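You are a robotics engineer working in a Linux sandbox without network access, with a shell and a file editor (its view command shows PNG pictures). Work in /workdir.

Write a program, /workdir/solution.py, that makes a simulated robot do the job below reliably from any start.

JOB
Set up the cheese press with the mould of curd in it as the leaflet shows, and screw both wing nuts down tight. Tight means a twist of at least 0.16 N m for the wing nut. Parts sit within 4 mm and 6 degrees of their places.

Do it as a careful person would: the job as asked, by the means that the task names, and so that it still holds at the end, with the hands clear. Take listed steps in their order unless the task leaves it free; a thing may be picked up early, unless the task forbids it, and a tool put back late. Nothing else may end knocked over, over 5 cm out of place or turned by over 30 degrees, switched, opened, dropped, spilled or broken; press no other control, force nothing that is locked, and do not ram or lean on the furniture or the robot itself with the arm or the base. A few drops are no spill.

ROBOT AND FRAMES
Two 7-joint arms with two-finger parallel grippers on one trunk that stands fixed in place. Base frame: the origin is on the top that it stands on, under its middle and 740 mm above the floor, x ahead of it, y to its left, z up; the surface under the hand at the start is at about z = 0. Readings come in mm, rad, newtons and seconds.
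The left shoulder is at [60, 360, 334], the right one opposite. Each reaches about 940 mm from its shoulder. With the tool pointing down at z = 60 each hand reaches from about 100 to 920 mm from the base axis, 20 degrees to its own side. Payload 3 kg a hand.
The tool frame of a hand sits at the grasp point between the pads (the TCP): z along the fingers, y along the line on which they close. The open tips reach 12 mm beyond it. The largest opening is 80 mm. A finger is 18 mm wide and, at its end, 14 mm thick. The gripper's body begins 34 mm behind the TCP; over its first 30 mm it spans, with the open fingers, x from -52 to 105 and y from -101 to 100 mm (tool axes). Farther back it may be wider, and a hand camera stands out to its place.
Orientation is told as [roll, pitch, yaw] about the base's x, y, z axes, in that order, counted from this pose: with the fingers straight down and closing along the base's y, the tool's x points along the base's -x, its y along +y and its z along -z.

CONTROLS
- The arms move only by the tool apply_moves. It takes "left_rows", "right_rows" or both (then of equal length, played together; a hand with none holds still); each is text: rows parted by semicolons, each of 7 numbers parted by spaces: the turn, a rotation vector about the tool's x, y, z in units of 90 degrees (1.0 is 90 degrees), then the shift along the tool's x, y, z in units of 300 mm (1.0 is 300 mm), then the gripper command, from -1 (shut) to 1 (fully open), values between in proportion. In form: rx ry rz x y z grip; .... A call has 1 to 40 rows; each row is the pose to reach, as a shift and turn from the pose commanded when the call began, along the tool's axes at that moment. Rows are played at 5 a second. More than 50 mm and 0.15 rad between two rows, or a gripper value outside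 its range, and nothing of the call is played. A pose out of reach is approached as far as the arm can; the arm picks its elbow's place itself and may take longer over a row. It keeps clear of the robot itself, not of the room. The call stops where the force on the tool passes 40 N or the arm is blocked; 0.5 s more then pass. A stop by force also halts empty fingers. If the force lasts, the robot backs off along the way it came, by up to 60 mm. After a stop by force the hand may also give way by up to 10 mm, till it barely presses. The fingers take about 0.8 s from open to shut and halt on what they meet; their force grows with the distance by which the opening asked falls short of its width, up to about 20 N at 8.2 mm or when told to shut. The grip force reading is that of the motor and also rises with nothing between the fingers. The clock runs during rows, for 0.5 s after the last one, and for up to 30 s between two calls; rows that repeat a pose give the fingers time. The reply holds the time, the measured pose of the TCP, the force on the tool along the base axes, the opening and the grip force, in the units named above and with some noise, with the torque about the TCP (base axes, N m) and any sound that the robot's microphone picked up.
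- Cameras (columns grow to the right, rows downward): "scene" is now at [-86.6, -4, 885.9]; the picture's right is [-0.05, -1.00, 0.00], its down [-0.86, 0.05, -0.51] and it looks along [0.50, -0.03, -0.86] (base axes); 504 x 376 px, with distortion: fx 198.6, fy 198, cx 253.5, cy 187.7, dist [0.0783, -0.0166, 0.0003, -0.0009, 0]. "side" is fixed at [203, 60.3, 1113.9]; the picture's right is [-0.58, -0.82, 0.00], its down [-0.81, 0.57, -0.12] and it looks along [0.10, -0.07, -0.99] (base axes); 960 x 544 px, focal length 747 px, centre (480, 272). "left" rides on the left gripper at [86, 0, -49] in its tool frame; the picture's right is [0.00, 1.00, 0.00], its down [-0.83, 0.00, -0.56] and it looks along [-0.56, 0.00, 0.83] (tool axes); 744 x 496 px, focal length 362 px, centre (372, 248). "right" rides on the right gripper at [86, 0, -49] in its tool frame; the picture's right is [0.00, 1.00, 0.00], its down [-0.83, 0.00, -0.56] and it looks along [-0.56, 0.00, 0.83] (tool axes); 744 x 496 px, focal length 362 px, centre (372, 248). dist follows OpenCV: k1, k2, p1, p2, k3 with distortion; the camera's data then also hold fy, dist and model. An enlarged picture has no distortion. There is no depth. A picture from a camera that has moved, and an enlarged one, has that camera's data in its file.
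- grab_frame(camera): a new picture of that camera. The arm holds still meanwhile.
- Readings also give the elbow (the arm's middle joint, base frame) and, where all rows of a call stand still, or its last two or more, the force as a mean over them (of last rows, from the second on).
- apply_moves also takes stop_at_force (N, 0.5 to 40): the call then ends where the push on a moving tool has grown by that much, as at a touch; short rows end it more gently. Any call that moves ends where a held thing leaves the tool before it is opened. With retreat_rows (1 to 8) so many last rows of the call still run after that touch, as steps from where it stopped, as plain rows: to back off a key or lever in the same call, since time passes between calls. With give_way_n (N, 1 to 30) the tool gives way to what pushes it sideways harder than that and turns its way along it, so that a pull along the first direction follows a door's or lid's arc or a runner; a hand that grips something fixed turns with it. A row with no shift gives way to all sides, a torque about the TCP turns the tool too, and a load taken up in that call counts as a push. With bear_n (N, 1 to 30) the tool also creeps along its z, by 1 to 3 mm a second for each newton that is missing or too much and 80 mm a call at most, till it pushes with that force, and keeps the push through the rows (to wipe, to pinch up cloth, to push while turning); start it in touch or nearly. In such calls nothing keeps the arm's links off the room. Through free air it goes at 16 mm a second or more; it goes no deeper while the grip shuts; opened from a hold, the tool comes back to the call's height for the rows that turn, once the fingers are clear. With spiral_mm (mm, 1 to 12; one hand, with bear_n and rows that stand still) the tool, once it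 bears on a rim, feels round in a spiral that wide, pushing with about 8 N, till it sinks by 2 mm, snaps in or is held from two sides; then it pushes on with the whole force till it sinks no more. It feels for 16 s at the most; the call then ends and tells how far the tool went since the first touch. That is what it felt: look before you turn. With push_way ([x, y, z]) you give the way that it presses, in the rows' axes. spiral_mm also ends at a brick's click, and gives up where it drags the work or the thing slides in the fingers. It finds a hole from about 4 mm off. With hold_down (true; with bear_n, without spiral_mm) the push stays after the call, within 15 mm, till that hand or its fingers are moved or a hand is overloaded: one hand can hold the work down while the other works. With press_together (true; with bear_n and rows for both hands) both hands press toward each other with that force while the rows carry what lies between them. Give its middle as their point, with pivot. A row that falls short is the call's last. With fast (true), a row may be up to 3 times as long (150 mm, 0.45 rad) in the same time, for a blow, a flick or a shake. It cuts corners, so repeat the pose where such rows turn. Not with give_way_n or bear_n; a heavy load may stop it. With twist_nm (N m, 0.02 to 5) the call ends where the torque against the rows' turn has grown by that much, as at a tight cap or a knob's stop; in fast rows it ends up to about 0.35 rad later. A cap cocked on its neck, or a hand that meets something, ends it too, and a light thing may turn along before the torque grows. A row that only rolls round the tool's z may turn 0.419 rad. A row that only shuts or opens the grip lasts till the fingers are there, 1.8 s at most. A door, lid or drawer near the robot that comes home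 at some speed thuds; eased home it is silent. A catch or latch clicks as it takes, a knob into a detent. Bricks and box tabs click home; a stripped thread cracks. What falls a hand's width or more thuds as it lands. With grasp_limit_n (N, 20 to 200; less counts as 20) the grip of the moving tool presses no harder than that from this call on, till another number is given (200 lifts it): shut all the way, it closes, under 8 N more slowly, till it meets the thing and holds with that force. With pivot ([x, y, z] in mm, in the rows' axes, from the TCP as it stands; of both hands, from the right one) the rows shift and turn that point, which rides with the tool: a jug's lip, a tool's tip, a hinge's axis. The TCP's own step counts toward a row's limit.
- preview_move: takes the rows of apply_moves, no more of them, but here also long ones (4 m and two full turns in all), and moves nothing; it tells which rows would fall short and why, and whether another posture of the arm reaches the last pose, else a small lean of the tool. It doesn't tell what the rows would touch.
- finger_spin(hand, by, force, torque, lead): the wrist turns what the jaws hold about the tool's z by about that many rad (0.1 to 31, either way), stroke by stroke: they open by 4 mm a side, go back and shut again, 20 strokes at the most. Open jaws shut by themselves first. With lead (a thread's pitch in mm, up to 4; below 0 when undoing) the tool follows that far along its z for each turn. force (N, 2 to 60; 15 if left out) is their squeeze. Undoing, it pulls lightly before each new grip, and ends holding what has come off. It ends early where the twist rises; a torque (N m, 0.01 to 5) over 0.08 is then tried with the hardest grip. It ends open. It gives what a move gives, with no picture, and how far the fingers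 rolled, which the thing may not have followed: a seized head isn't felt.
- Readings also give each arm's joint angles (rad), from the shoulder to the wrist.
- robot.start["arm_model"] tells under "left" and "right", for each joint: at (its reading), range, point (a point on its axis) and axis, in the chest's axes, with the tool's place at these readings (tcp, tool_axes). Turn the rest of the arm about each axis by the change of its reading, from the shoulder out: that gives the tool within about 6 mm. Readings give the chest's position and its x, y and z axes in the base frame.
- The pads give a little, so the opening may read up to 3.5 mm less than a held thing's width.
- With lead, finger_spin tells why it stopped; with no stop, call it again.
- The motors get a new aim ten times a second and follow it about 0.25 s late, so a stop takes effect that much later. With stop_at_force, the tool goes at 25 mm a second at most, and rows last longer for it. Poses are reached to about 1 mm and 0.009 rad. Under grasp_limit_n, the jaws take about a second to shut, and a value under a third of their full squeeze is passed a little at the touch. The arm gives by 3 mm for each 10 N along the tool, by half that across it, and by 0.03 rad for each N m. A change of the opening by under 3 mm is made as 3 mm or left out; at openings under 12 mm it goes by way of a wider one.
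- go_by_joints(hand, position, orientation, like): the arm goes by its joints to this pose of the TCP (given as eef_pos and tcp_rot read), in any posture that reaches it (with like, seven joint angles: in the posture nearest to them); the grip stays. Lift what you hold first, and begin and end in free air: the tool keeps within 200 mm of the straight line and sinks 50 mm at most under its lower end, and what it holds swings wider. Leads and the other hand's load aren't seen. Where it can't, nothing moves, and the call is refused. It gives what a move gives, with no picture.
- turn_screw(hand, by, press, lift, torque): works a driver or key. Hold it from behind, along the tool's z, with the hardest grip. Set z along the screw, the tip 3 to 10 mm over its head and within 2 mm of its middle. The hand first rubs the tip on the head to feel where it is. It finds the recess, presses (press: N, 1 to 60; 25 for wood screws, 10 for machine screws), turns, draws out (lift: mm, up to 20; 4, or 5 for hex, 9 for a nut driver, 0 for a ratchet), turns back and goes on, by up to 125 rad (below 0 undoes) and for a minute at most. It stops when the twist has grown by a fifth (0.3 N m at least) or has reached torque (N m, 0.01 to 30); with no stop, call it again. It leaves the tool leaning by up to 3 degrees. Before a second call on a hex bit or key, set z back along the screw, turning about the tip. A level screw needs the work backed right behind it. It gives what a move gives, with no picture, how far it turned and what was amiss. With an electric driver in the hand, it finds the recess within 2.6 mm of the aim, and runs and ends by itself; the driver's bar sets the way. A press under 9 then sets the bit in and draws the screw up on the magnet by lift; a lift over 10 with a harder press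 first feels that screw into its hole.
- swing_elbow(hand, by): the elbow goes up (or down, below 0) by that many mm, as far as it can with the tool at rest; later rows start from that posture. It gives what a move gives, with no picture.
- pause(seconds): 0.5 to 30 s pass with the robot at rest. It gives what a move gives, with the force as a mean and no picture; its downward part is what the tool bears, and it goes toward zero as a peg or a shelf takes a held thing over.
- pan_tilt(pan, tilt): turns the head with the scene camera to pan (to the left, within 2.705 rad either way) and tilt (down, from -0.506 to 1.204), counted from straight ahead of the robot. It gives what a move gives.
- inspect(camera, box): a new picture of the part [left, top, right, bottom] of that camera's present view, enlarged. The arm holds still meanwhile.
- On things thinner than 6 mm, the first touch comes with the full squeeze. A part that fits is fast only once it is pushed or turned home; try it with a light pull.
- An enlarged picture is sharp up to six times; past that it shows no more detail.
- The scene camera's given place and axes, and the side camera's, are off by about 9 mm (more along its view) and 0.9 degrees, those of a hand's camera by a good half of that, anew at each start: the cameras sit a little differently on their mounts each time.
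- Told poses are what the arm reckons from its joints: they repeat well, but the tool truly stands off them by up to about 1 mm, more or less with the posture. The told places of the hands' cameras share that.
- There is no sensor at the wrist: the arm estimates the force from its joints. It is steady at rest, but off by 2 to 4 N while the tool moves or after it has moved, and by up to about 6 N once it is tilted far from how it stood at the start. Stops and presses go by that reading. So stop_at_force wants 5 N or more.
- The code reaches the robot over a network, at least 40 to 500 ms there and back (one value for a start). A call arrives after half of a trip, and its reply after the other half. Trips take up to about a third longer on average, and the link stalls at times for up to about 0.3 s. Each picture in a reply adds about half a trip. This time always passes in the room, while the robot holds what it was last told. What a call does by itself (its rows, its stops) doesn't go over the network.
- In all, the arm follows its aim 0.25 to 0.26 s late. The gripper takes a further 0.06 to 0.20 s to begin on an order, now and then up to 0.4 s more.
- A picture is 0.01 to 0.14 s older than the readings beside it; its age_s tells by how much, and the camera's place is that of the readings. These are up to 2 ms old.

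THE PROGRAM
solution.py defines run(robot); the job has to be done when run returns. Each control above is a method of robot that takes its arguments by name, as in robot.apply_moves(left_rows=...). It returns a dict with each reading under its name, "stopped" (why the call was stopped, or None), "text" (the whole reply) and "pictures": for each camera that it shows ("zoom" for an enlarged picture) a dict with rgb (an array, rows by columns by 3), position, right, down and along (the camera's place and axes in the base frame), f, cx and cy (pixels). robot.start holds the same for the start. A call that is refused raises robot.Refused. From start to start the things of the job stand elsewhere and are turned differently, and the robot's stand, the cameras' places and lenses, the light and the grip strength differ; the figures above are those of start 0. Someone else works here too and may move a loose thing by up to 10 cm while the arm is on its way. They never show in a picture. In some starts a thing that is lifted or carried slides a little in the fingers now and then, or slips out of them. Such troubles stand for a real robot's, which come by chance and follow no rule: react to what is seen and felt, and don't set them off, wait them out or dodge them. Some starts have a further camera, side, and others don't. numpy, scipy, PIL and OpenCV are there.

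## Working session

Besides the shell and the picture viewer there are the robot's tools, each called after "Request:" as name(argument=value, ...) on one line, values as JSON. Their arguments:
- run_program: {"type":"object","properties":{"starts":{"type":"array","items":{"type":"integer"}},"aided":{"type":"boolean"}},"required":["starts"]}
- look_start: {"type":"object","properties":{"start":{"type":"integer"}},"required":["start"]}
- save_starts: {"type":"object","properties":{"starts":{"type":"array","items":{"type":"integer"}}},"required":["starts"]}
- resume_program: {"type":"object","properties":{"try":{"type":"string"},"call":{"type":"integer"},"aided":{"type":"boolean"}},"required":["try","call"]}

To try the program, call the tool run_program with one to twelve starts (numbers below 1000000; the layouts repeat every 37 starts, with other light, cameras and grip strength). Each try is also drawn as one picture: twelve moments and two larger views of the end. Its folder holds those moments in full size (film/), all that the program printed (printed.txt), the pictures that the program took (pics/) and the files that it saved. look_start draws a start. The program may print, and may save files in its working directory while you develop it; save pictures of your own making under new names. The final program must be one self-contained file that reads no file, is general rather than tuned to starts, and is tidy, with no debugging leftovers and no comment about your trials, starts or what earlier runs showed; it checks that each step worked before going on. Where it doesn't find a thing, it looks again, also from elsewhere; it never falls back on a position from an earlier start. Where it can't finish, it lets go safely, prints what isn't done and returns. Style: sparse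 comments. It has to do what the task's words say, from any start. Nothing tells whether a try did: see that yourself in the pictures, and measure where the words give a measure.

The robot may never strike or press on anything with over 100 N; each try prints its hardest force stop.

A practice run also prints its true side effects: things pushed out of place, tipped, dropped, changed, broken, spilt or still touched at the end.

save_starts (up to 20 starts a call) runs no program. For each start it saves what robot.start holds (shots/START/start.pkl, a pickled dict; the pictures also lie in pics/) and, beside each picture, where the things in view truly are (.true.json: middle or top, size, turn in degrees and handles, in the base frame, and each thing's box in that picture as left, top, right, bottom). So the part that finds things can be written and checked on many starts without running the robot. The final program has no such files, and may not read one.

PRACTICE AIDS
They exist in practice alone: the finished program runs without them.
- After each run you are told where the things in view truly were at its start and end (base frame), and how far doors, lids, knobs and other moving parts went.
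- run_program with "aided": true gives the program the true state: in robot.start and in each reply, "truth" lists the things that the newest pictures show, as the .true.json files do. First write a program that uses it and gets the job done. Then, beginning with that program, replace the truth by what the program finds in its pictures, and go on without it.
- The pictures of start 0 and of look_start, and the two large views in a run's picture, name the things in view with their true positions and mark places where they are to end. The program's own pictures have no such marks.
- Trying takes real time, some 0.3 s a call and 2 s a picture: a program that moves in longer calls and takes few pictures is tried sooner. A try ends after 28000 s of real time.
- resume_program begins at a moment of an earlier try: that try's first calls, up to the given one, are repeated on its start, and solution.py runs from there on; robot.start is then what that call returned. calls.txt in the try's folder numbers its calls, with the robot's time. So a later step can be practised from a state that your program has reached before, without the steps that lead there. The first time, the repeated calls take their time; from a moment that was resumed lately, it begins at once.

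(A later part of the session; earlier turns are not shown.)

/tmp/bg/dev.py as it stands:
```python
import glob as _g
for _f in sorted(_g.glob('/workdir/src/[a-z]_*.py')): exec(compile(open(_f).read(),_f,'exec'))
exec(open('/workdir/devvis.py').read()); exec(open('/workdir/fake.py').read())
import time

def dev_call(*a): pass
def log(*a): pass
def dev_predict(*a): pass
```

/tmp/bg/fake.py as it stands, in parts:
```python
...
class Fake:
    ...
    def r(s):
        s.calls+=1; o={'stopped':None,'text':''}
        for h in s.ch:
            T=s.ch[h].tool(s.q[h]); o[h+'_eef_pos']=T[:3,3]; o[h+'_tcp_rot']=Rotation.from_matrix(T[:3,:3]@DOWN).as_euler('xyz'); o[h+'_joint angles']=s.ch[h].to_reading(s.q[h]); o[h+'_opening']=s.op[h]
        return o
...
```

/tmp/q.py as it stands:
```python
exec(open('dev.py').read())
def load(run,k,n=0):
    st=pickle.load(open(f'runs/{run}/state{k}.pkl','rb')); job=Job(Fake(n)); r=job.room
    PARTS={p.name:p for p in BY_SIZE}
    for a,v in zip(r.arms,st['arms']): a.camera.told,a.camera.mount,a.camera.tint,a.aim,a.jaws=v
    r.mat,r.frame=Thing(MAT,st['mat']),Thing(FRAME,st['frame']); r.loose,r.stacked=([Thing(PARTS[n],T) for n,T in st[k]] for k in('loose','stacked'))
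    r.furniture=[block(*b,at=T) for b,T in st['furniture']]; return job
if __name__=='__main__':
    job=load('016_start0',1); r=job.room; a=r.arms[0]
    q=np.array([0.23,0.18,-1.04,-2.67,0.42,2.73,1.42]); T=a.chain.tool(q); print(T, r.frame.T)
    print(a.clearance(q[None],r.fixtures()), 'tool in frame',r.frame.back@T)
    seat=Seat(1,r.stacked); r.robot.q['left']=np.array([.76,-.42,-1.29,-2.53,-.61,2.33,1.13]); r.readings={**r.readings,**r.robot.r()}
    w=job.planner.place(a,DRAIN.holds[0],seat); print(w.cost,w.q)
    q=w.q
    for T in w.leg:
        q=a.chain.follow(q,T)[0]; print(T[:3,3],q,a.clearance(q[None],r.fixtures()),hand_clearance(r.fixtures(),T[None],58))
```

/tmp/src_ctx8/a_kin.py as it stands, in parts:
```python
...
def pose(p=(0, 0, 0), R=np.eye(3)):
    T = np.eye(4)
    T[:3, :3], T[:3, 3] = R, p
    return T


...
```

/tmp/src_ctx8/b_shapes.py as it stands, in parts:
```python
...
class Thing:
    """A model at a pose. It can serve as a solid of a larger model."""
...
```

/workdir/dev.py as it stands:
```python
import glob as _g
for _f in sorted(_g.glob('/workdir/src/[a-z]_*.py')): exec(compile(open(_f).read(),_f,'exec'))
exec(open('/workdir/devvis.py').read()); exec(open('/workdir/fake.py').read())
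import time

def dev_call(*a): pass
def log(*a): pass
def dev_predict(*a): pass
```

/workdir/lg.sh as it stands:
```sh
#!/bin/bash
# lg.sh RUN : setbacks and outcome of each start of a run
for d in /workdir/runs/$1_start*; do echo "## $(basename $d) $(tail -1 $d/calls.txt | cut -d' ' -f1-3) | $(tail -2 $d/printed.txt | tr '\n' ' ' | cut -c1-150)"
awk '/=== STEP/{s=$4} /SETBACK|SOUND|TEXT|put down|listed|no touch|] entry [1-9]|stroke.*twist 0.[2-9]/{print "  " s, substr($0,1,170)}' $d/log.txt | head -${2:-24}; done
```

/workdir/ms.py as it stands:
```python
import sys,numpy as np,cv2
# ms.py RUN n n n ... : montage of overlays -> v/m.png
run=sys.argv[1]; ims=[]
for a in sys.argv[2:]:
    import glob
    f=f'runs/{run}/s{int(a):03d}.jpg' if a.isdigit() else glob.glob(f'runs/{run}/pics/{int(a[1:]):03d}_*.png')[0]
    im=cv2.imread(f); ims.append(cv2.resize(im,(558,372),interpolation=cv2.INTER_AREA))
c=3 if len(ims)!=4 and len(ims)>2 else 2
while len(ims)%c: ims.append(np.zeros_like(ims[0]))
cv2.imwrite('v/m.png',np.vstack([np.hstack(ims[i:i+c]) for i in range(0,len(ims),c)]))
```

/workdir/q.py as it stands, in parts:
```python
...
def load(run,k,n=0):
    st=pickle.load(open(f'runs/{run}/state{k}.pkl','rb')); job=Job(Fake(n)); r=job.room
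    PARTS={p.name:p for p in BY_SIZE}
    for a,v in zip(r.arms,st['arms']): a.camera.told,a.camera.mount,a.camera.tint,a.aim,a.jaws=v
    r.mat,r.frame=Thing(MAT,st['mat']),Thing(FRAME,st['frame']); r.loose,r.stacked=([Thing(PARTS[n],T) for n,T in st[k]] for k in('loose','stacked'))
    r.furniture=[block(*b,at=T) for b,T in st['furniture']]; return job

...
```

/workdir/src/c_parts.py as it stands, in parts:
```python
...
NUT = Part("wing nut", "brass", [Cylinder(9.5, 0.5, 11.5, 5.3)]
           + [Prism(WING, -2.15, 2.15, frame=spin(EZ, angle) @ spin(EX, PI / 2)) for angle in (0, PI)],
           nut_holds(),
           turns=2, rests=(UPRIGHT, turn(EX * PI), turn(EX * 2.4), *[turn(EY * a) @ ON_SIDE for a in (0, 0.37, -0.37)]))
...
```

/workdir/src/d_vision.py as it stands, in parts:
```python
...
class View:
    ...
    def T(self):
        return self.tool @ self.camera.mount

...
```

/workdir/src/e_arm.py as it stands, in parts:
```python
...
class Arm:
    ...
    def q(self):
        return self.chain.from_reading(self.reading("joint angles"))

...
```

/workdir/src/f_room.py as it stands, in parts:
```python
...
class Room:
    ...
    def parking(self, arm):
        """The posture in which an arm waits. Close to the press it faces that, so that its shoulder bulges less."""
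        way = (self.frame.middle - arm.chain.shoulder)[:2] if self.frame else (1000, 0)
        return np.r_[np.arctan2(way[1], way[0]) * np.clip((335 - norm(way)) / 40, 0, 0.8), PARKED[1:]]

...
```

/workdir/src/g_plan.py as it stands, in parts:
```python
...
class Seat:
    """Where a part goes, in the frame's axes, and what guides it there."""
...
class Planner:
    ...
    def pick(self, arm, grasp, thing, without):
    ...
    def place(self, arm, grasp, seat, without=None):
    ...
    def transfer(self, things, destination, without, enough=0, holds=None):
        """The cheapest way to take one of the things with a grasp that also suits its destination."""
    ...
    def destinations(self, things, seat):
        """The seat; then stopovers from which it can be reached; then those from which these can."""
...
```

Request:
run_program(starts=[84,90,106,92,93,94,95,96])

```text
start 84: the program ran to its end; ended at 2053 s after 1441 calls; force stops 1, the hardest at 47 N; side effects: none; picture: runs/044_start84/film.png
truly, at the start (base frame, mm): cheese press frame middle [318.0, -60.0, 135.0], turned -90.0 degrees; whey dish middle [184.0, 231.0, 19.0], turned 165.0 degrees; drain plate middle [462.0, 225.0, 23.0], turned -90.0 degrees; mould of curd middle [553.0, -343.0, 52.0], turned -96.0 degrees; round follower middle [285.0, -320.0, 26.0], turned -90.0 degrees; pusher block middle [488.0, -457.0, 40.0], turned 86.0 degrees; wooden press bar middle [380.0, 108.0, 31.0], turned 0.0 degrees; metal top bar middle [380.0, -228.0, 26.0], turned 0.0 degrees; thick washer middle [260.0, -420.0, 24.0], turned -90.0 degrees; thick washer middle [366.0, -420.0, 24.0], turned -90.0 degrees; pressure spring middle [197.0, 43.0, 16.0], turned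 -28.0 degrees; thick washer middle [313.0, -420.0, 24.0], turned -90.0 degrees; thick washer middle [419.0, -420.0, 24.0], turned -90.0 degrees; pressure spring middle [325.0, 330.0, 28.0], turned -90.0 degrees; wing nut middle [413.0, 348.0, 22.0], turned 20.0 degrees; wing nut middle [495.0, 372.0, 11.0], turned -161.0 degrees
truly, at the end (base frame, mm): cheese press frame middle [318.0, -60.0, 135.0], turned -90.0 degrees; whey dish middle [317.0, -60.0, 55.0], turned 4.0 degrees; drain plate middle [318.0, -60.0, 59.0], turned 149.0 degrees; mould of curd middle [318.0, -59.0, 98.0], turned -64.0 degrees; round follower middle [317.0, -59.0, 125.0], turned -105.0 degrees; pusher block middle [318.0, -60.0, 148.0], turned 67.0 degrees; wooden press bar middle [318.0, -61.0, 185.0], turned -90.0 degrees; metal top bar middle [318.0, -59.0, 237.0], turned 90.0 degrees; thick washer middle [318.0, -154.0, 244.0], turned -165.0 degrees; thick washer middle [318.0, -155.0, 197.0], turned -14.0 degrees; pressure spring middle [318.0, -155.0, 217.0], turned -137.0 degrees; thick washer middle [318.0, 36.0, 244.0], turned 120.0 degrees; thick washer middle [318.0, 35.0, 197.0], turned -89.0 degrees; pressure spring middle [317.0, 35.0, 217.0], turned -150.0 degrees; wing nut middle [318.0, 35.0, 262.0], turned -45.0 degrees; wing nut middle [318.0, -155.0, 262.0], turned 105.0 degrees
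The press is set up and tight.

start 90: the program ran to its end; ended at 2178 s after 1244 calls; force stops 0; side effects: none; picture: runs/044_start90/film.png
truly, at the start (base frame, mm): cheese press frame middle [318.0, 40.0, 135.0], turned -90.0 degrees; whey dish middle [305.0, 325.0, 24.0], turned -90.0 degrees; drain plate middle [462.0, 325.0, 23.0], turned -90.0 degrees; mould of curd middle [472.0, -225.0, 55.0], turned -90.0 degrees; round follower middle [212.0, -218.0, 23.0], turned -76.0 degrees; pusher block middle [312.0, -413.0, 20.0], turned 1.0 degrees; wooden press bar middle [380.0, 208.0, 31.0], turned 0.0 degrees; metal top bar middle [380.0, -128.0, 26.0], turned 0.0 degrees; thick washer middle [260.0, -320.0, 24.0], turned -90.0 degrees; thick washer middle [366.0, -320.0, 24.0], turned -90.0 degrees; pressure spring middle [177.0, 415.0, 16.0], turned 126.0 degrees; thick washer middle [313.0, -320.0, 24.0], turned -90.0 degrees; thick washer middle [419.0, -320.0, 24.0], turned -90.0 degrees; pressure spring middle [325.0, 430.0, 28.0], turned -90.0 degrees; wing nut middle [409.0, 470.0, 11.0], turned -54.0 degrees; wing nut middle [485.0, 449.0, 22.0], turned 95.0 degrees
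truly, at the end (base frame, mm): cheese press frame middle [318.0, 40.0, 135.0], turned -90.0 degrees; whey dish middle [318.0, 40.0, 55.0], turned 120.0 degrees; drain plate middle [317.0, 40.0, 59.0], turned -135.0 degrees; mould of curd middle [317.0, 41.0, 98.0], turned -88.0 degrees; round follower middle [318.0, 42.0, 125.0], turned -134.0 degrees; pusher block middle [317.0, 42.0, 148.0], turned -177.0 degrees; wooden press bar middle [318.0, 41.0, 185.0], turned -90.0 degrees; metal top bar middle [318.0, 40.0, 237.0], turned -90.0 degrees; thick washer middle [318.0, -55.0, 244.0], turned 35.0 degrees; thick washer middle [318.0, -54.0, 197.0], turned -165.0 degrees; pressure spring middle [319.0, -54.0, 217.0], turned 53.0 degrees; thick washer middle [318.0, 134.0, 244.0], turned 16.0 degrees; thick washer middle [318.0, 136.0, 197.0], turned 27.0 degrees; pressure spring middle [318.0, 136.0, 217.0], turned -167.0 degrees; wing nut middle [318.0, 135.0, 268.0], turned -67.0 degrees; wing nut middle [478.0, -240.0, 24.0], turned -1.0 degrees
Stopped: the wing nut isn't at its seat.
Not done: put in the wing nut, tighten a wing nut, tighten a wing nut.

start 106: the program ran to its end; ended at 2260 s after 1125 calls; force stops 0; side effects: none; picture: runs/044_start106/film.png
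truly, at the start (base frame, mm): cheese press frame middle [269.0, -142.0, 135.0], turned 13.0 degrees; whey dish middle [255.0, 175.0, 24.0], turned -90.0 degrees; drain plate middle [412.0, 175.0, 23.0], turned -90.0 degrees; mould of curd middle [422.0, -375.0, 55.0], turned -90.0 degrees; round follower middle [235.0, -370.0, 26.0], turned -90.0 degrees; pusher block middle [330.0, -576.0, 20.0], turned 176.0 degrees; wooden press bar middle [330.0, 58.0, 31.0], turned 0.0 degrees; metal top bar middle [330.0, -278.0, 26.0], turned 0.0 degrees; thick washer middle [210.0, -470.0, 24.0], turned -90.0 degrees; thick washer middle [316.0, -470.0, 24.0], turned -90.0 degrees; pressure spring middle [159.0, 292.0, 16.0], turned -30.0 degrees; thick washer middle [263.0, -470.0, 24.0], turned -90.0 degrees; thick washer middle [369.0, -470.0, 24.0], turned -90.0 degrees; pressure spring middle [303.0, 336.0, 10.0], turned 180.0 degrees; wing nut middle [370.0, 277.0, 24.0], turned -90.0 degrees; wing nut middle [429.0, 317.0, 11.0], turned 34.0 degrees
truly, at the end (base frame, mm): cheese press frame middle [269.0, -142.0, 135.0], turned 13.0 degrees; whey dish middle [269.0, -143.0, 55.0], turned 32.0 degrees; drain plate middle [269.0, -142.0, 59.0], turned -77.0 degrees; mould of curd middle [269.0, -141.0, 98.0], turned -2.0 degrees; round follower middle [269.0, -142.0, 125.0], turned -17.0 degrees; pusher block middle [270.0, -143.0, 148.0], turned 120.0 degrees; wooden press bar middle [270.0, -141.0, 185.0], turned 13.0 degrees; metal top bar middle [270.0, -141.0, 237.0], turned 13.0 degrees; thick washer middle [177.0, -163.0, 244.0], turned -159.0 degrees; thick washer middle [177.0, -163.0, 197.0], turned -64.0 degrees; pressure spring middle [362.0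, -121.0, 217.0], turned 34.0 degrees; thick washer middle [363.0, -121.0, 244.0], turned -129.0 degrees; thick washer middle [362.0, -121.0, 197.0], turned -125.0 degrees; pressure spring middle [178.0, -162.0, 217.0], turned -159.0 degrees; wing nut middle [362.0, -121.0, 268.0], turned -114.0 degrees; wing nut middle [410.0, 170.0, 24.0], turned 23.0 degrees
Stopped: the wing nut isn't at its seat.
Not done: put in the wing nut, tighten a wing nut, tighten a wing nut.

start 92: the program ran to its end; ended at 1812 s after 1433 calls; force stops 0; side effects: none; picture: runs/044_start92/film.png
truly, at the start (base frame, mm): cheese press frame middle [314.0, 31.0, 135.0], turned -90.0 degrees; whey dish middle [300.0, 316.0, 24.0], turned -90.0 degrees; drain plate middle [457.0, 316.0, 23.0], turned -90.0 degrees; mould of curd middle [524.0, -244.0, 55.0], turned 36.0 degrees; round follower middle [184.0, -165.0, 20.0], turned -4.0 degrees; pusher block middle [505.0, -371.0, 40.0], turned -150.0 degrees; wooden press bar middle [376.0, 199.0, 31.0], turned 0.0 degrees; metal top bar middle [377.0, -137.0, 26.0], turned 0.0 degrees; thick washer middle [257.0, -329.0, 24.0], turned -90.0 degrees; thick washer middle [363.0, -329.0, 24.0], turned -90.0 degrees; pressure spring middle [179.0, 308.0, 16.0], turned -122.0 degrees; thick washer middle [310.0, -329.0, 24.0], turned -90.0 degrees; thick washer middle [416.0, -329.0, 24.0], turned -90.0 degrees; pressure spring middle [369.0, 444.0, 28.0], turned 52.0 degrees; wing nut middle [415.0, 418.0, 24.0], turned -90.0 degrees; wing nut middle [485.0, 418.0, 24.0], turned -90.0 degrees
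truly, at the end (base frame, mm): cheese press frame middle [314.0, 31.0, 135.0], turned -90.0 degrees; whey dish middle [314.0, 31.0, 55.0], turned 149.0 degrees; drain plate middle [313.0, 31.0, 59.0], turned -105.0 degrees; mould of curd middle [313.0, 31.0, 98.0], turned 66.0 degrees; round follower middle [314.0, 32.0, 125.0], turned -48.0 degrees; pusher block middle [313.0, 31.0, 148.0], turned 3.0 degrees; wooden press bar middle [313.0, 31.0, 185.0], turned -90.0 degrees; metal top bar middle [313.0, 31.0, 237.0], turned 90.0 degrees; thick washer middle [314.0, -64.0, 244.0], turned -28.0 degrees; thick washer middle [314.0, -64.0, 197.0], turned -145.0 degrees; pressure spring middle [314.0, -64.0, 217.0], turned 178.0 degrees; thick washer middle [314.0, 126.0, 244.0], turned -150.0 degrees; thick washer middle [313.0, 126.0, 197.0], turned -134.0 degrees; pressure spring middle [313.0, 126.0, 217.0], turned -53.0 degrees; wing nut middle [314.0, 126.0, 262.0], turned -105.0 degrees; wing nut middle [314.0, -64.0, 262.0], turned -76.0 degrees
The press is set up and tight.

start 93: the program ran to its end; ended at 1639 s after 1117 calls; force stops 0; side effects: none; picture: runs/044_start93/film.png
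truly, at the start (base frame, mm): cheese press frame middle [303.0, -19.0, 133.0], turned 9.0 degrees; whey dish middle [305.0, 225.0, 24.0], turned -90.0 degrees; drain plate middle [462.0, 225.0, 23.0], turned -90.0 degrees; mould of curd middle [526.0, -370.0, 55.0], turned -112.0 degrees; round follower middle [285.0, -320.0, 26.0], turned -90.0 degrees; pusher block middle [435.0, -519.0, 20.0], turned -3.0 degrees; wooden press bar middle [380.0, 108.0, 31.0], turned 0.0 degrees; metal top bar middle [380.0, -228.0, 26.0], turned 0.0 degrees; thick washer middle [260.0, -420.0, 24.0], turned -90.0 degrees; thick washer middle [366.0, -420.0, 24.0], turned -90.0 degrees; pressure spring middle [182.0, 327.0, 16.0], turned -9.0 degrees; thick washer middle [313.0, -420.0, 24.0], turned -90.0 degrees; thick washer middle [419.0, -420.0, 24.0], turned -90.0 degrees; pressure spring middle [325.0, 330.0, 28.0], turned -90.0 degrees; wing nut middle [420.0, 327.0, 24.0], turned -90.0 degrees; wing nut middle [490.0, 356.0, 22.0], turned 127.0 degrees
truly, at the end (base frame, mm): cheese press frame middle [302.0, -19.0, 133.0], turned 9.0 degrees; whey dish middle [303.0, -20.0, 53.0], turned -141.0 degrees; drain plate middle [301.0, -19.0, 57.0], turned 145.0 degrees; mould of curd middle [299.0, -19.0, 97.0], turned -72.0 degrees; round follower middle [299.0, -20.0, 123.0], turned -141.0 degrees; pusher block middle [299.0, -19.0, 147.0], turned -25.0 degrees; wooden press bar middle [301.0, -19.0, 183.0], turned 8.0 degrees; metal top bar middle [299.0, -20.0, 235.0], turned 9.0 degrees; thick washer middle [206.0, -34.0, 241.0], turned -111.0 degrees; thick washer middle [206.0, -34.0, 194.0], turned -97.0 degrees; pressure spring middle [206.0, -33.0, 213.0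], turned 37.0 degrees; thick washer middle [393.0, -5.0, 244.0], turned -95.0 degrees; thick washer middle [394.0, -5.0, 197.0], turned -91.0 degrees; pressure spring middle [394.0, -5.0, 217.0], turned -57.0 degrees; wing nut middle [393.0, -5.0, 262.0], turned 113.0 degrees; wing nut middle [206.0, -34.0, 258.0], turned -37.0 degrees
The press is set up and tight.

start 94: the program ran to its end; ended at 1727 s after 1141 calls; force stops 0; side effects: none; picture: runs/044_start94/film.png
truly, at the start (base frame, mm): cheese press frame middle [318.0, 40.0, 135.0], turned -90.0 degrees; whey dish middle [305.0, 325.0, 24.0], turned -90.0 degrees; drain plate middle [462.0, 325.0, 23.0], turned -90.0 degrees; mould of curd middle [523.0, -235.0, 55.0], turned -142.0 degrees; round follower middle [187.0, -178.0, 20.0], turned -1.0 degrees; pusher block middle [375.0, -256.0, 40.0], turned 177.0 degrees; wooden press bar middle [380.0, 208.0, 31.0], turned 0.0 degrees; metal top bar middle [380.0, -128.0, 26.0], turned 0.0 degrees; thick washer middle [260.0, -320.0, 24.0], turned -90.0 degrees; thick washer middle [366.0, -320.0, 24.0], turned -90.0 degrees; pressure spring middle [182.0, 390.0, 16.0], turned -2.0 degrees; thick washer middle [313.0, -320.0, 24.0], turned -90.0 degrees; thick washer middle [419.0, -320.0, 24.0], turned -90.0 degrees; pressure spring middle [369.0, 487.0, 10.0], turned -1.0 degrees; wing nut middle [445.0, 471.0, 11.0], turned -86.0 degrees; wing nut middle [506.0, 432.0, 22.0], turned 147.0 degrees
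truly, at the end (base frame, mm): cheese press frame middle [318.0, 40.0, 135.0], turned -90.0 degrees; whey dish middle [318.0, 41.0, 55.0], turned 119.0 degrees; drain plate middle [318.0, 40.0, 59.0], turned -121.0 degrees; mould of curd middle [319.0, 40.0, 98.0], turned -128.0 degrees; round follower middle [318.0, 40.0, 125.0], turned -59.0 degrees; pusher block middle [318.0, 40.0, 148.0], turned 129.0 degrees; wooden press bar middle [318.0, 40.0, 185.0], turned -90.0 degrees; metal top bar middle [318.0, 40.0, 237.0], turned 90.0 degrees; thick washer middle [318.0, -55.0, 244.0], turned 45.0 degrees; thick washer middle [318.0, -55.0, 197.0], turned -140.0 degrees; pressure spring middle [318.0, -54.0, 217.0], turned -7.0 degrees; thick washer middle [318.0, 135.0, 244.0], turned -150.0 degrees; thick washer middle [318.0, 135.0, 197.0], turned 30.0 degrees; pressure spring middle [318.0, 134.0, 217.0], turned 18.0 degrees; wing nut middle [318.0, -55.0, 262.0], turned 105.0 degrees; wing nut middle [318.0, 135.0, 262.0], turned -105.0 degrees
The press is set up and tight.

start 95: the program ran to its end; ended at 1982 s after 1173 calls; force stops 0; side effects: none; picture: runs/044_start95/film.png
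truly, at the start (base frame, mm): cheese press frame middle [318.0, -60.0, 135.0], turned -90.0 degrees; whey dish middle [305.0, 225.0, 24.0], turned -90.0 degrees; drain plate middle [462.0, 225.0, 23.0], turned -90.0 degrees; mould of curd middle [553.0, -129.0, 52.0], turned -8.0 degrees; round follower middle [264.0, -322.0, 26.0], turned -62.0 degrees; pusher block middle [519.0, -449.0, 40.0], turned -4.0 degrees; wooden press bar middle [380.0, 108.0, 31.0], turned 0.0 degrees; metal top bar middle [380.0, -228.0, 26.0], turned 0.0 degrees; thick washer middle [260.0, -420.0, 24.0], turned -90.0 degrees; thick washer middle [366.0, -420.0, 24.0], turned -90.0 degrees; pressure spring middle [163.0, 219.0, 16.0], turned 7.0 degrees; thick washer middle [313.0, -420.0, 24.0], turned -90.0 degrees; thick washer middle [419.0, -420.0, 24.0], turned -90.0 degrees; pressure spring middle [325.0, 330.0, 28.0], turned -90.0 degrees; wing nut middle [389.0, 371.0, 11.0], turned -83.0 degrees; wing nut middle [481.0, 352.0, 22.0], turned 142.0 degrees
truly, at the end (base frame, mm): cheese press frame middle [318.0, -60.0, 135.0], turned -90.0 degrees; whey dish middle [318.0, -59.0, 55.0], turned -103.0 degrees; drain plate middle [318.0, -58.0, 59.0], turned 152.0 degrees; mould of curd middle [317.0, -58.0, 98.0], turned -32.0 degrees; round follower middle [318.0, -59.0, 125.0], turned -152.0 degrees; pusher block middle [317.0, -59.0, 148.0], turned -7.0 degrees; wooden press bar middle [318.0, -60.0, 185.0], turned -90.0 degrees; metal top bar middle [318.0, -60.0, 237.0], turned 90.0 degrees; thick washer middle [318.0, -155.0, 244.0], turned -120.0 degrees; thick washer middle [318.0, -155.0, 197.0], turned -91.0 degrees; pressure spring middle [319.0, -155.0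, 217.0], turned 119.0 degrees; thick washer middle [318.0, 35.0, 244.0], turned 135.0 degrees; thick washer middle [318.0, 34.0, 197.0], turned -90.0 degrees; pressure spring middle [318.0, 35.0, 217.0], turned 9.0 degrees; wing nut middle [318.0, 35.0, 262.0], turned 105.0 degrees; wing nut middle [318.0, -155.0, 262.0], turned 105.0 degrees
The press is set up and tight.

start 96: the program ran to its end; ended at 2612 s after 1414 calls; force stops 0; side effects: none; picture: runs/044_start96/film.png
truly, at the start (base frame, mm): cheese press frame middle [318.0, 140.0, 135.0], turned -90.0 degrees; whey dish middle [185.0, 555.0, 19.0], turned -62.0 degrees; drain plate middle [462.0, 425.0, 23.0], turned -90.0 degrees; mould of curd middle [520.0, -132.0, 55.0], turned 101.0 degrees; round follower middle [175.0, -59.0, 14.0], turned -180.0 degrees; pusher block middle [576.0, -245.0, 20.0], turned 90.0 degrees; wooden press bar middle [380.0, 308.0, 31.0], turned 0.0 degrees; metal top bar middle [380.0, -28.0, 26.0], turned 0.0 degrees; thick washer middle [260.0, -220.0, 24.0], turned -90.0 degrees; thick washer middle [366.0, -220.0, 24.0], turned -90.0 degrees; pressure spring middle [187.0, 409.0, 16.0], turned 112.0 degrees; thick washer middle [313.0, -220.0, 24.0], turned -90.0 degrees; thick washer middle [419.0, -220.0, 24.0], turned -90.0 degrees; pressure spring middle [373.0, 570.0, 16.0], turned 7.0 degrees; wing nut middle [417.0, 569.0, 11.0], turned 59.0 degrees; wing nut middle [511.0, 543.0, 21.0], turned -100.0 degrees
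truly, at the end (base frame, mm): cheese press frame middle [318.0, 140.0, 135.0], turned -90.0 degrees; whey dish middle [317.0, 141.0, 55.0], turned -142.0 degrees; drain plate middle [317.0, 140.0, 59.0], turned -150.0 degrees; mould of curd middle [317.0, 140.0, 98.0], turned -124.0 degrees; round follower middle [317.0, 140.0, 125.0], turned 150.0 degrees; pusher block middle [317.0, 140.0, 148.0], turned 146.0 degrees; wooden press bar middle [318.0, 141.0, 185.0], turned -90.0 degrees; metal top bar middle [317.0, 140.0, 237.0], turned 90.0 degrees; thick washer middle [318.0, 46.0, 244.0], turned -35.0 degrees; thick washer middle [318.0, 45.0, 197.0], turned 1.0 degrees; pressure spring middle [318.0, 46.0, 217.0], turned -169.0 degrees; thick washer middle [318.0, 236.0, 244.0], turned -119.0 degrees; thick washer middle [318.0, 236.0, 197.0], turned -135.0 degrees; pressure spring middle [318.0, 236.0, 217.0], turned -101.0 degrees; wing nut middle [318.0, 235.0, 262.0], turned 85.0 degrees; wing nut middle [318.0, 45.0, 262.0], turned 114.0 degrees
The press is set up and tight.
```

```bash
cd /workdir; ./lg.sh 044 34 | cut -c1-150 | grep -v "stroke"
```

```text
## 044_start106 1121 2259.4 s | Stopped: the wing nut isn't at its seat. Not done: put in the wing nut, tighten a wing nut, tighten a wing nut. 
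  8 [650] SETBACK the spring has moved
  8 [668] SETBACK the way to the spring isn't free
  9 [754]   TEXT ["left hand out of reach, approached as far as the arm can: row 21 (row 21: the arm would meet the robot's body; short by 12.0 mm and
  9 [756]   TEXT ["left hand out of reach, approached as far as the arm can: row 3 (row 3: the arm would meet the robot's body; short by 3.0 mm and 0.
  9 [757]   TEXT ["left hand out of reach, approached as far as the arm can: row 3 (row 3: the arm would meet the robot's body; short by 3.0 mm and 0.
  9 [759]   TEXT ["left hand out of reach, approached as far as the arm can: row 3 (row 3: the arm would meet the robot's body; short by 3.0 mm and 0.
  9 [759] SETBACK the left arm doesn't get to where it should
  11 [937]   SOUND heard: thud
  11 [937] SETBACK the part slipped out of the fingers
  11 [948] SETBACK the washer isn't at its seat
  11 [996] listed [('washer', [559.0, -454.0, 4.0]), ('washer', [210.0, -470.0, 23.0]), ('wing nut', [370.0, 277.0, 24.0]), ('wing nut', [430.0, 317.0
  12 [1087]   SOUND heard: thud
  12 [1087] SETBACK the part slipped out of the fingers
  12 [1103] SETBACK the washer isn't at its seat
  12 [1148] listed [('washer', [299.0, -317.0, 16.0]), ('wing nut', [430.0, 318.0, 11.0]), ('wing nut', [370.0, 278.0, 24.0])]
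  14 [1332] SETBACK the part slipped out of the fingers
  14 [1356] SETBACK the wing nut isn't at its seat
  14 [1398] listed [('wing nut', [410.0, 336.0, 12.0])]
  14 [1472] put down wing nut [389.99 190.34  24.15] [-0.  0.  1.]
  14 [1538] put down wing nut [229.89 209.92  24.15] [0. 0. 1.]
  14 [1604] put down wing nut [369.69 209.76  24.15] [-0.  0.  1.]
  14 [1668] put down wing nut [429.61 150.18  24.15] [-0. -0.  1.]
  14 [1734] put down wing nut [309.88 250.47  24.15] [0. 0. 1.]
  14 [1798] put down wing nut [409.69 169.78  24.15] [-0.  0.  1.]
  14 [1862] put down wing nut [269.84 230.1   24.15] [ 0. -0.  1.]
  14 [1926] put down wing nut [389.51 189.58  24.15] [-0. -0.  1.]
  14 [1990] put down wing nut [229.81 209.61  24.15] [ 0. -0.  1.]
  14 [2056] put down wing nut [369.91 209.92  24.15] [ 0. -0.  1.]
  14 [2120] put down wing nut [429.12 149.9   24.15] [0. 0. 1.]
  14 [2186] put down wing nut [310.01 250.14  24.15] [-0. -0.  1.]
  14 [2251] put down wing nut [409.89 169.85  24.15] [-0.  0.  1.]
## 044_start84 1440 2052.6 s | The press is set up and tight. 
  2 [205] SETBACK the mould is no longer where it was
  2 [244] listed [('mould', [553.0, -343.0, 53.0]), ('follower', [285.0, -320.0, 27.0]), ('wooden bar', [380.0, 108.0, 31.0]), ('metal bar', [380.0, -
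  11 [846] SETBACK the washer doesn't go down to its seat
  12 [904] SETBACK the washer doesn't go down to its seat
  12 [919] SETBACK the washer doesn't go down to its seat
  12 [934] put down washer [459.61 219.74  15.5 ] [ 0. -0.  1.]
  13 [1051] put down wing nut [459.68 219.91  21.41] [0.24 0.97 0.  ]
  13 [1109] put down wing nut [299.66 299.76  24.15] [0.11 0.38 0.92]
  14 [1223] put down wing nut [419.74 260.18  23.24] [ 0.01  0.6  -0.8 ]
  14 [1262] SETBACK the wing nut has moved
  14 [1296] SETBACK the wing nut has moved
  14 [1351] put down wing nut [459.66 199.46  24.15] [-0.11  0.38  0.92]
## 044_start90 1243 2178.4 s | Stopped: the wing nut isn't at its seat. Not done: put in the wing nut, tighten a wing nut, tighten a wing nut. 
  2 [236] SETBACK the mould has moved
  7 [577] SETBACK the part slipped out of the fingers
  7 [587] SETBACK the washer isn't at its seat
  7 [630] listed [('metal bar', [380.0, -127.0, 25.0]), ('washer', [377.0, -319.0, 22.0]), ('washer', [313.0, -320.0, 24.0]), ('washer', [260.0, -320.
  10 [836] SETBACK the part slipped out of the fingers
  10 [858] SETBACK the metal bar isn't at its seat
  10 [894] listed [('metal bar', [381.0, -128.0, 25.0]), ('washer', [313.0, -320.0, 22.0]), ('washer', [260.0, -320.0, 22.0]), ('wing nut', [485.0, 44
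  13 [1102] put down wing nut [419.03 341.02  21.49] [ 0.04  1.   -0.  ]
  13 [1155]   SOUND heard: thud
  13 [1155] SETBACK the part slipped out of the fingers
  13 [1166] SETBACK the wing nut isn't at its seat
  13 [1203] listed [('wing nut', [479.0, 224.0, 24.0]), ('wing nut', [408.0, 470.0, 15.0])]
  13 [1245] SETBACK the way to the wing nut isn't free
  13 [1297] put down wing nut [439.32 340.82  21.47] [0.3  0.95 0.  ]
  13 [1356] put down wing nut [ 479.59 -239.17   24.15] [0.1  0.37 0.92]
  14 [1486] put down wing nut [479.66 280.38  24.22] [-0. -0. -1.]
  14 [1548] put down wing nut [ 479.82 -239.42   24.18] [ 0. -0. -1.]
  14 [1612] put down wing nut [ 479.81 -459.48   12.18] [ 0.  0. -1.]
  14 [1656] put down wing nut [ 480.1  -239.6    24.25] [ 0.01  0.   -1.  ]
  14 [1704] put down wing nut [ 480.34 -459.38   12.29] [-0.01 -0.   -1.  ]
  14 [1747] put down wing nut [ 479.96 -239.79   24.28] [ 0.01  0.   -1.  ]
  14 [1799] put down wing nut [ 480.36 -458.65   12.3 ] [-0.01  0.   -1.  ]
  14 [1845] put down wing nut [ 480.16 -238.98   24.36] [ 0.01 -0.   -1.  ]
  14 [1895] put down wing nut [ 480.16 -459.28   12.32] [-0.01  0.   -1.  ]
  14 [1937] put down wing nut [ 480.  -239.3   24.3] [ 0.01 -0.   -1.  ]
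  14 [1986] put down wing nut [ 480.17 -459.27   12.33] [-0.01  0.01 -1.  ]
  14 [2028] put down wing nut [ 480.02 -239.37   24.37] [ 0.01 -0.   -1.  ]
  14 [2077] put down wing nut [ 479.84 -459.09   12.35] [-0.01  0.   -1.  ]
  14 [2120] put down wing nut [ 479.9  -239.04   24.39] [ 0.01 -0.01 -1.  ]
  14 [2157] SETBACK the part slipped out of the fingers
  14 [2174] SETBACK the wing nut isn't at its seat
## 044_start92 1433 1812.3 s | The press is set up and tight. 
  10 [697] SETBACK the metal bar has moved
  10 [724] SETBACK the metal bar has moved
  11 [848] SETBACK the washer doesn't go down to its seat
  12 [908] SETBACK the washer doesn't go down to its seat
## 044_start93 1117 1639.2 s | The press is set up and tight. 
  0 [72] SETBACK the whey dish has moved
  5 [417] SETBACK the fingers met something on their way to the wooden bar
  11 [796] SETBACK the washer doesn't go down to its seat
  11 [811] SETBACK the washer doesn't go down to its seat
  11 [824] put down washer [440.22 219.46  15.5 ] [-0.01  0.    1.  ]
  14 [1010] SETBACK the wing nut has moved
  14 [1047] put down wing nut [400.22 259.73  28.35] [ 0.29 -0.52 -0.8 ]
  14 [1083] SETBACK the wing nut has moved
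  14 [1148] put down wing nut [ 419.79 -140.05   24.15] [-0.11  0.37  0.92]
## 044_start94 1140 1726.7 s | The press is set up and tight. 
  8 [597] SETBACK the way to the spring isn't free
  13 [926] put down wing nut [438.98 339.96  21.37] [-0.23  0.97 -0.  ]
  13 [984] put down wing nut [478.73 280.9   24.15] [-0.1   0.38  0.92]
  13 [1031] put down wing nut [479.08 360.48  24.15] [-0. -0.  1.]
  14 [1137] put down wing nut [438.95 340.8   23.15] [ 0.37  0.93 -0.  ]
  14 [1162] SETBACK the way to the wing nut isn't free
  14 [1207] put down wing nut [479.57 280.07  24.15] [0.11 0.37 0.92]
## 044_start95 1169 1981.7 s | The press is set up and tight. 
  4 [374] SETBACK the pusher has moved
  13 [953] SETBACK the fingers missed the wing nut
  13 [992] SETBACK the wing nut has moved
  13 [1051] put down wing nut [440.2  239.03  22.79] [ 0.35  0.94 -0.  ]
  13 [1078] SETBACK the wing nut has moved
  13 [1140] put down wing nut [480.13 298.77  21.52] [0.01 1.   0.  ]
  13 [1210] put down wing nut [460.33 198.36  24.15] [-0.1   0.38  0.92]
  14 [1300] SETBACK the way to the wing nut isn't free
  14 [1343] put down wing nut [400.21 259.12  22.64] [ 0.    0.65 -0.76]
  14 [1384] SETBACK the wing nut has moved
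  14 [1441] put down wing nut [459.94 198.93  24.15] [0.11 0.38 0.92]
## 044_start96 1405 2611.6 s | The press is set up and tight. 
  1 [191] SETBACK the drain plate is no longer where it was
  1 [244] listed [('mould', [520.0, -133.0, 55.0]), ('drain plate', [415.0, 475.0, 23.0]), ('follower', [175.0, -59.0, 14.0]), ('wooden bar', [379.0, 
  8 [829] SETBACK the fingers met something on their way to the spring
  8 [853] SETBACK the fingers met something on their way to the spring
  9 [951] SETBACK the left arm doesn't get to where it should
  12 [1194] SETBACK the washer doesn't go down to its seat
  12 [1215] SETBACK the washer doesn't go down to its seat
  12 [1232] put down washer [ 418.37 -139.61   15.5 ] [-0.  0.  1.]
  13 [1358] put down wing nut [379.27 640.13   9.45] [-0.27  0.96  0.  ]
  13 [1376] SETBACK the wing nut has moved
  13 [1429] put down wing nut [439.23 439.91  22.81] [-0.35  0.94 -0.  ]
  13 [1490] put down wing nut [379.46 640.32  12.15] [-0.11  0.37  0.92]
  13 [1498] SETBACK the wing nut has moved
  13 [1570] put down wing nut [379.43 499.88  21.52] [0.05 1.   0.  ]
  13 [1599] SETBACK the way to the wing nut isn't free
  13 [1650] put down wing nut [459.02 419.42  24.15] [0.11 0.37 0.92]
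  13 [1680] SETBACK the part slipped out of the fingers
  13 [1706] SETBACK the wing nut isn't at its seat
  13 [1760] listed [('wing nut', [457.0, 425.0, 24.0])]
  14 [1882] listed []
  14 [1882] SETBACK the wing nut isn't to be found
  14 [1903] SETBACK the wing nut isn't at its seat
  14 [1948] listed [('wing nut', [378.0, 638.0, 9.0])]
  14 [2011] put down wing nut [399.19 480.21  24.15] [0.12 0.37 0.92]
```

```bash
cd /workdir && awk '/=== STEP 14/{f=1} f' runs/044_start106/log.txt | grep -v "route\|posture\|drift" | head -32 | cut -c1-150; echo; awk '/=== STEP 14/{f=1} f' runs/044_start90/log.txt | grep -v "route\|posture\|drift" | head -26 | cut -c1-150; grep -h "not free" runs/044*/log.txt | cut -c1-200; grep -A1 "FELL SHORT" runs/044*/log.txt | cut -c1-260 | head
```

```text
[1289] === STEP 14 wing nut
[1315]   s172 locate 0.66/82 0.63
[1317]   s173 locate 0.59/86 0.57
[1319]   s174 locate 0.57/85 0.54
[1324]   s175 locate 0.63/66 0.61
[1327] pick wing nut right [429.1  316.83  11.86] tilt 79.29 pitch 0.00
[1330] opening 11.40 12
[1332]   stop apply_moves the held thing left the tool; the commanded pose i [ 1.1  0.8 -1.4] [ 1.05  1.23  0.17 -0.8  -0.34  1.92  0.59]
[1332] SETBACK the part slipped out of the fingers
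[1352]   s176 press 0.47/619 [ 1.78 -0.8   0.    0.    0.    0.05]
[1356]   s177 seated 0.11/180 0.04 [-1.37  3.23 -3.47  0.11 -0.02 32.25]
[1356] SETBACK the wing nut isn't at its seat
[1398] listed [('wing nut', [410.0, 336.0, 12.0])]
[1441]   s178 locate 0.62/94 0.55
[1444]   s179 locate 0.61/101 0.53
[1446]   s180 locate 0.62/100 0.51
[1451]   s181 locate 0.64/88 0.56
[1454] pick wing nut right [409.39 335.6   12.08] tilt 0.00 pitch -0.00
[1457] opening 17.90 18.85
[1460] purchase 60 60
[1472] put down wing nut [389.99 190.34  24.15] [-0.  0.  1.]
[1508]   s182 locate 0.68/93 0.64
[1510]   s183 locate 0.67/99 0.62
[1513]   s184 locate 0.71/99 0.65
[1517]   s185 locate 0.70/87 0.62
[1520] pick wing nut right [390.08 190.01  24.35] tilt 0.00 pitch -0.00
[1523] opening 17.90 18.85
[1526] purchase 60 60
[1538] put down wing nut [229.89 209.92  24.15] [0. 0. 1.]
[1574]   s186 locate 0.64/93 0.61
[1576]   s187 locate 0.67/100 0.61
[1578]   s188 locate 0.66/99 0.60

[1423] === STEP 14 wing nut
[1461]   s196 locate 0.65/93 0.60
[1463]   s197 locate 0.63/96 0.60
[1465]   s198 locate 0.64/92 0.57
[1469]   s199 locate 0.66/88 0.60
[1472] pick wing nut left [479.2 223.9  24.3] tilt 180.00 pitch -0.00
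[1474] opening 17.30 21.62
[1478] purchase 54 54
[1486] put down wing nut [479.66 280.38  24.22] [-0. -0. -1.]
[1518]   s200 locate 0.62/94 0.57
[1520]   s201 locate 0.62/96 0.59
[1522]   s202 locate 0.62/94 0.57
[1526]   s203 locate 0.65/88 0.61
[1529] pick wing nut left [479.7  280.57  24.05] tilt 180.00 pitch 0.23
[1531] opening 17.30 21.62
[1534] purchase 47 47
[1548] put down wing nut [ 479.82 -239.42   24.18] [ 0. -0. -1.]
[1586]   s204 locate 0.65/94 0.61
[1588]   s205 locate 0.67/96 0.63
[1590]   s206 locate 0.67/74 0.64
[1594]   s207 locate 0.71/86 0.66
[1597] pick wing nut right [ 479.68 -239.31   23.31] tilt 180.00 pitch -0.06
[1599] opening 17.30 21.69
[1603] purchase 54 54
[1612] put down wing nut [ 479.81 -459.48   12.18] [ 0.  0. -1.]
[1629]   s208 locate 0.59/94 0.51
[668]   not free -0.99 [(5, np.float64(-0.9924805368459104))]
[1245]   not free -5.63 [(3, np.float64(-0.03166725752692723)), (5, np.float64(-5.633551374714896)), ('wing nut', np.float64(-1.6969454970651814))]
[597]   not free -1.67 [(3, np.float64(-1.6661400855990685))]
[1162]   not free -1.48 [(5, np.float64(-1.4768670491324272))]
[1300]   not free -1.15 [(5, np.float64(-1.1451581138866114))]
[1599]   not free 4.84 []
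runs/044_start106/log.txt:[754]   FELL SHORT (np.float64(11.777821082696446), np.float64(0.05595875922571446)) [ 0.98  0.32 -0.34 -2.82  2.39  3.46 -0.22] time: 754.0
runs/044_start106/log.txt-left_eef_pos: [264.2, 351.8, 70.4]
--
runs/044_start106/log.txt:[756]   FELL SHORT (np.float64(11.899985887305037), np.float64(0.057495325257691625)) [ 0.98  0.32 -0.34 -2.82  2.39  3.46 -0.22] time: 755.6
runs/044_start106/log.txt-left_eef_pos: [264.3, 351.9, 70.4]
--
runs/044_start106/log.txt:[757]   FELL SHORT (np.float64(11.899985887305037), np.float64(0.05749532525769166)) [ 0.98  0.32 -0.34 -2.82  2.39  3.46 -0.22] time: 757.3
runs/044_start106/log.txt-left_eef_pos: [264.3, 351.9, 70.4]
--
runs/044_start106/log.txt:[759]   FELL SHORT (np.float64(11.899985887305037), np.float64(0.05749532525769166)) [ 0.98  0.32 -0.34 -2.82  2.39  3.46 -0.22] time: 758.9
```

```bash
cd /workdir && cat > /tmp/r32.py <<'EOF'
import sys,os
os.chdir('/workdir')
__name__='x'
exec(open('/workdir/q.py').read())
def park(r):
    for a in r.arms: r.robot.q[a.side]=r.parking(a)
    r.readings={**r.readings,**r.robot.r()}
g=[g for g in NUT.holds if g.final][0]
job=load('044_start106',14,32); r=job.room; P=job.planner; park(r); seat=Seat(14,r.stacked)
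print(r.frame.T.round(3), [(a.side,round(float(P.place(a,g,seat).cost),2),r.parking(a)[0].round(2)) for a in r.arms], [t.middle for t in r.loose],[a.chain.shoulder for a in r.arms])
th=Thing(NUT,pose((390,190,12))); r.loose=[th]
for a in r.arms: print(a.side,P.pick(a,g,th,th).cost)
t0=time.time()
for d in P.destinations([th],seat):
    print('dest',None if d.stopovers is None else [(t.middle.round().tolist(),round(float(c),1)) for t,c in d.stopovers][::2], P.transfer([th],d,None)[0],time.time()-t0)
job=load('044_start90',14,16); r=job.room; P=job.planner; park(r); seat=Seat(14,r.stacked)
print(r.frame.T.round(3), [(a.side,round(float(P.place(a,g,seat).cost),2),r.parking(a)[0].round(2)) for a in r.arms], [(t.middle,t.T[:3,2]) for t in r.loose])
th=r.loose[0]
for d in P.destinations([th],seat):
    print('dest',None if d.stopovers is None else [(t.middle.round().tolist(),round(float(c),1)) for t,c in d.stopovers][::2], P.transfer([th],d,None)[0],time.time()-t0)
EOF
python3 /tmp/r32.py 2>&1 | cut -c1-500 | head -60; cat fake.py | head -30
```

```text
[[   0.975   -0.221    0.001  267.859]
 [   0.221    0.975   -0.002 -141.259]
 [  -0.001    0.002    1.      12.062]
 [   0.       0.       0.       1.   ]] [('left', 1.59, np.float64(-0.0)), ('right', inf, np.float64(0.65))] [array([429.576, 317.62 ,  10.53 ])] [array([ 60. , 360.1, 333.9]), array([  60. , -359.9,  333.9])]
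left 0.8346615604911505
right 0.5396140819928112
dest None 2.4218389484608 0.39160656929016113
dest [([230.0, 210.0, 24.0], 2.2), ([230.0, 210.0, 24.0], 2.3), ([230.0, 210.0, 24.0], 2.2), ([310.0, -10.0, 24.0], 1.7), ([310.0, -10.0, 24.0], 1.8), ([430.0, 130.0, 24.0], 1.9), ([430.0, 130.0, 24.0], 1.9)] 2.930128377728461 15.889330625534058
dest [([230.0, 210.0, 22.0], 3.2), ([230.0, 210.0, 22.0], 3.2), ([230.0, 210.0, 22.0], 3.8), ([230.0, 210.0, 22.0], 3.9), ([230.0, 210.0, 22.0], 4.2), ([230.0, 210.0, 22.0], 3.6), ([310.0, -10.0, 22.0], 3.3)] inf 50.6393256187439
[[  0.     -1.      0.    318.129]
 [  1.      0.     -0.002  40.181]
 [  0.002   0.      1.     11.69 ]
 [  0.      0.      0.      1.   ]] [('left', 0.36, np.float64(-0.0)), ('right', 0.53, np.float64(0.0))] [(array([479.267, 224.429,  24.102]), array([ 0., -0., -1.]))]
dest None inf 51.142876625061035
dest [([379.0, 381.0, 24.0], 1.5), ([379.0, 381.0, 24.0], 1.4), ([379.0, 381.0, 24.0], 1.5), ([480.0, -239.0, 24.0], 1.4), ([480.0, -239.0, 24.0], 1.4), ([480.0, -239.0, 24.0], 1.4), ([480.0, 281.0, 24.0], 1.5)] inf 53.26696848869324
dest [([379.0, 381.0, 22.0], 3.3), ([379.0, 381.0, 22.0], 2.9), ([379.0, 381.0, 22.0], 2.9), ([379.0, 381.0, 22.0], 3.1), ([379.0, 381.0, 22.0], 2.9), ([379.0, 381.0, 22.0], 2.9), ([460.0, 101.0, 22.0], 3.5)] inf 67.40309071540833
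# kinematic stand-in for the robot (no physics, no pictures)
import pickle
class Fake:
    class Refused(Exception): pass
    def __init__(s,n):
        s.start=pickle.load(open(f'/workdir/shots/{n}/start.pkl','rb')); s.ch={h:Chain(h,s.start) for h in('left','right')}
        s.q={h:s.ch[h].from_reading(s.start[h+'_joint angles']) for h in s.ch}; s.op={h:80. for h in s.ch}; s.calls=0
        s.mount={h:inv(s.ch[h].tool(s.q[h]))@camera_pose(s.start['pictures'][h]) for h in s.ch}
    def r(s):
        s.calls+=1; o={'stopped':None,'text':''}
        for h in s.ch:
            T=s.ch[h].tool(s.q[h]); o[h+'_eef_pos']=T[:3,3]; o[h+'_tcp_rot']=Rotation.from_matrix(T[:3,:3]@DOWN).as_euler('xyz'); o[h+'_joint angles']=s.ch[h].to_reading(s.q[h]); o[h+'_opening']=s.op[h]
        return o
    def go_by_joints(s,hand,position,orientation,like): s.q[hand]=s.ch[hand].from_reading(like); return s.r()
    def apply_moves(s,**k):
        for h in s.ch:
            if h+'_rows' in k:
                A=s.ch[h].tool(s.q[h])
                for row in k[h+'_rows'].split(';'):
                    v=np.array(row.split(),float); s.q[h]=s.ch[h].follow(s.q[h],A@pose(v[3:6]*300,turn(v[:3]*PI/2)))[0]; s.op[h]=(v[6]+1)*40
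        return s.r()
    def grab_frame(s,camera):
        C=s.ch[camera].tool(s.q[camera])@s.mount[camera]; p=dict(s.start['pictures'][camera]); p.update(position=C[:3,3],right=C[:3,0],down=C[:3,1],along=C[:3,2]); return {'pictures':{camera:p}}
```

```bash
cd /workdir && python3 ms.py 044_start90 199 203 207 >/dev/null
```

```text
(no output)
```

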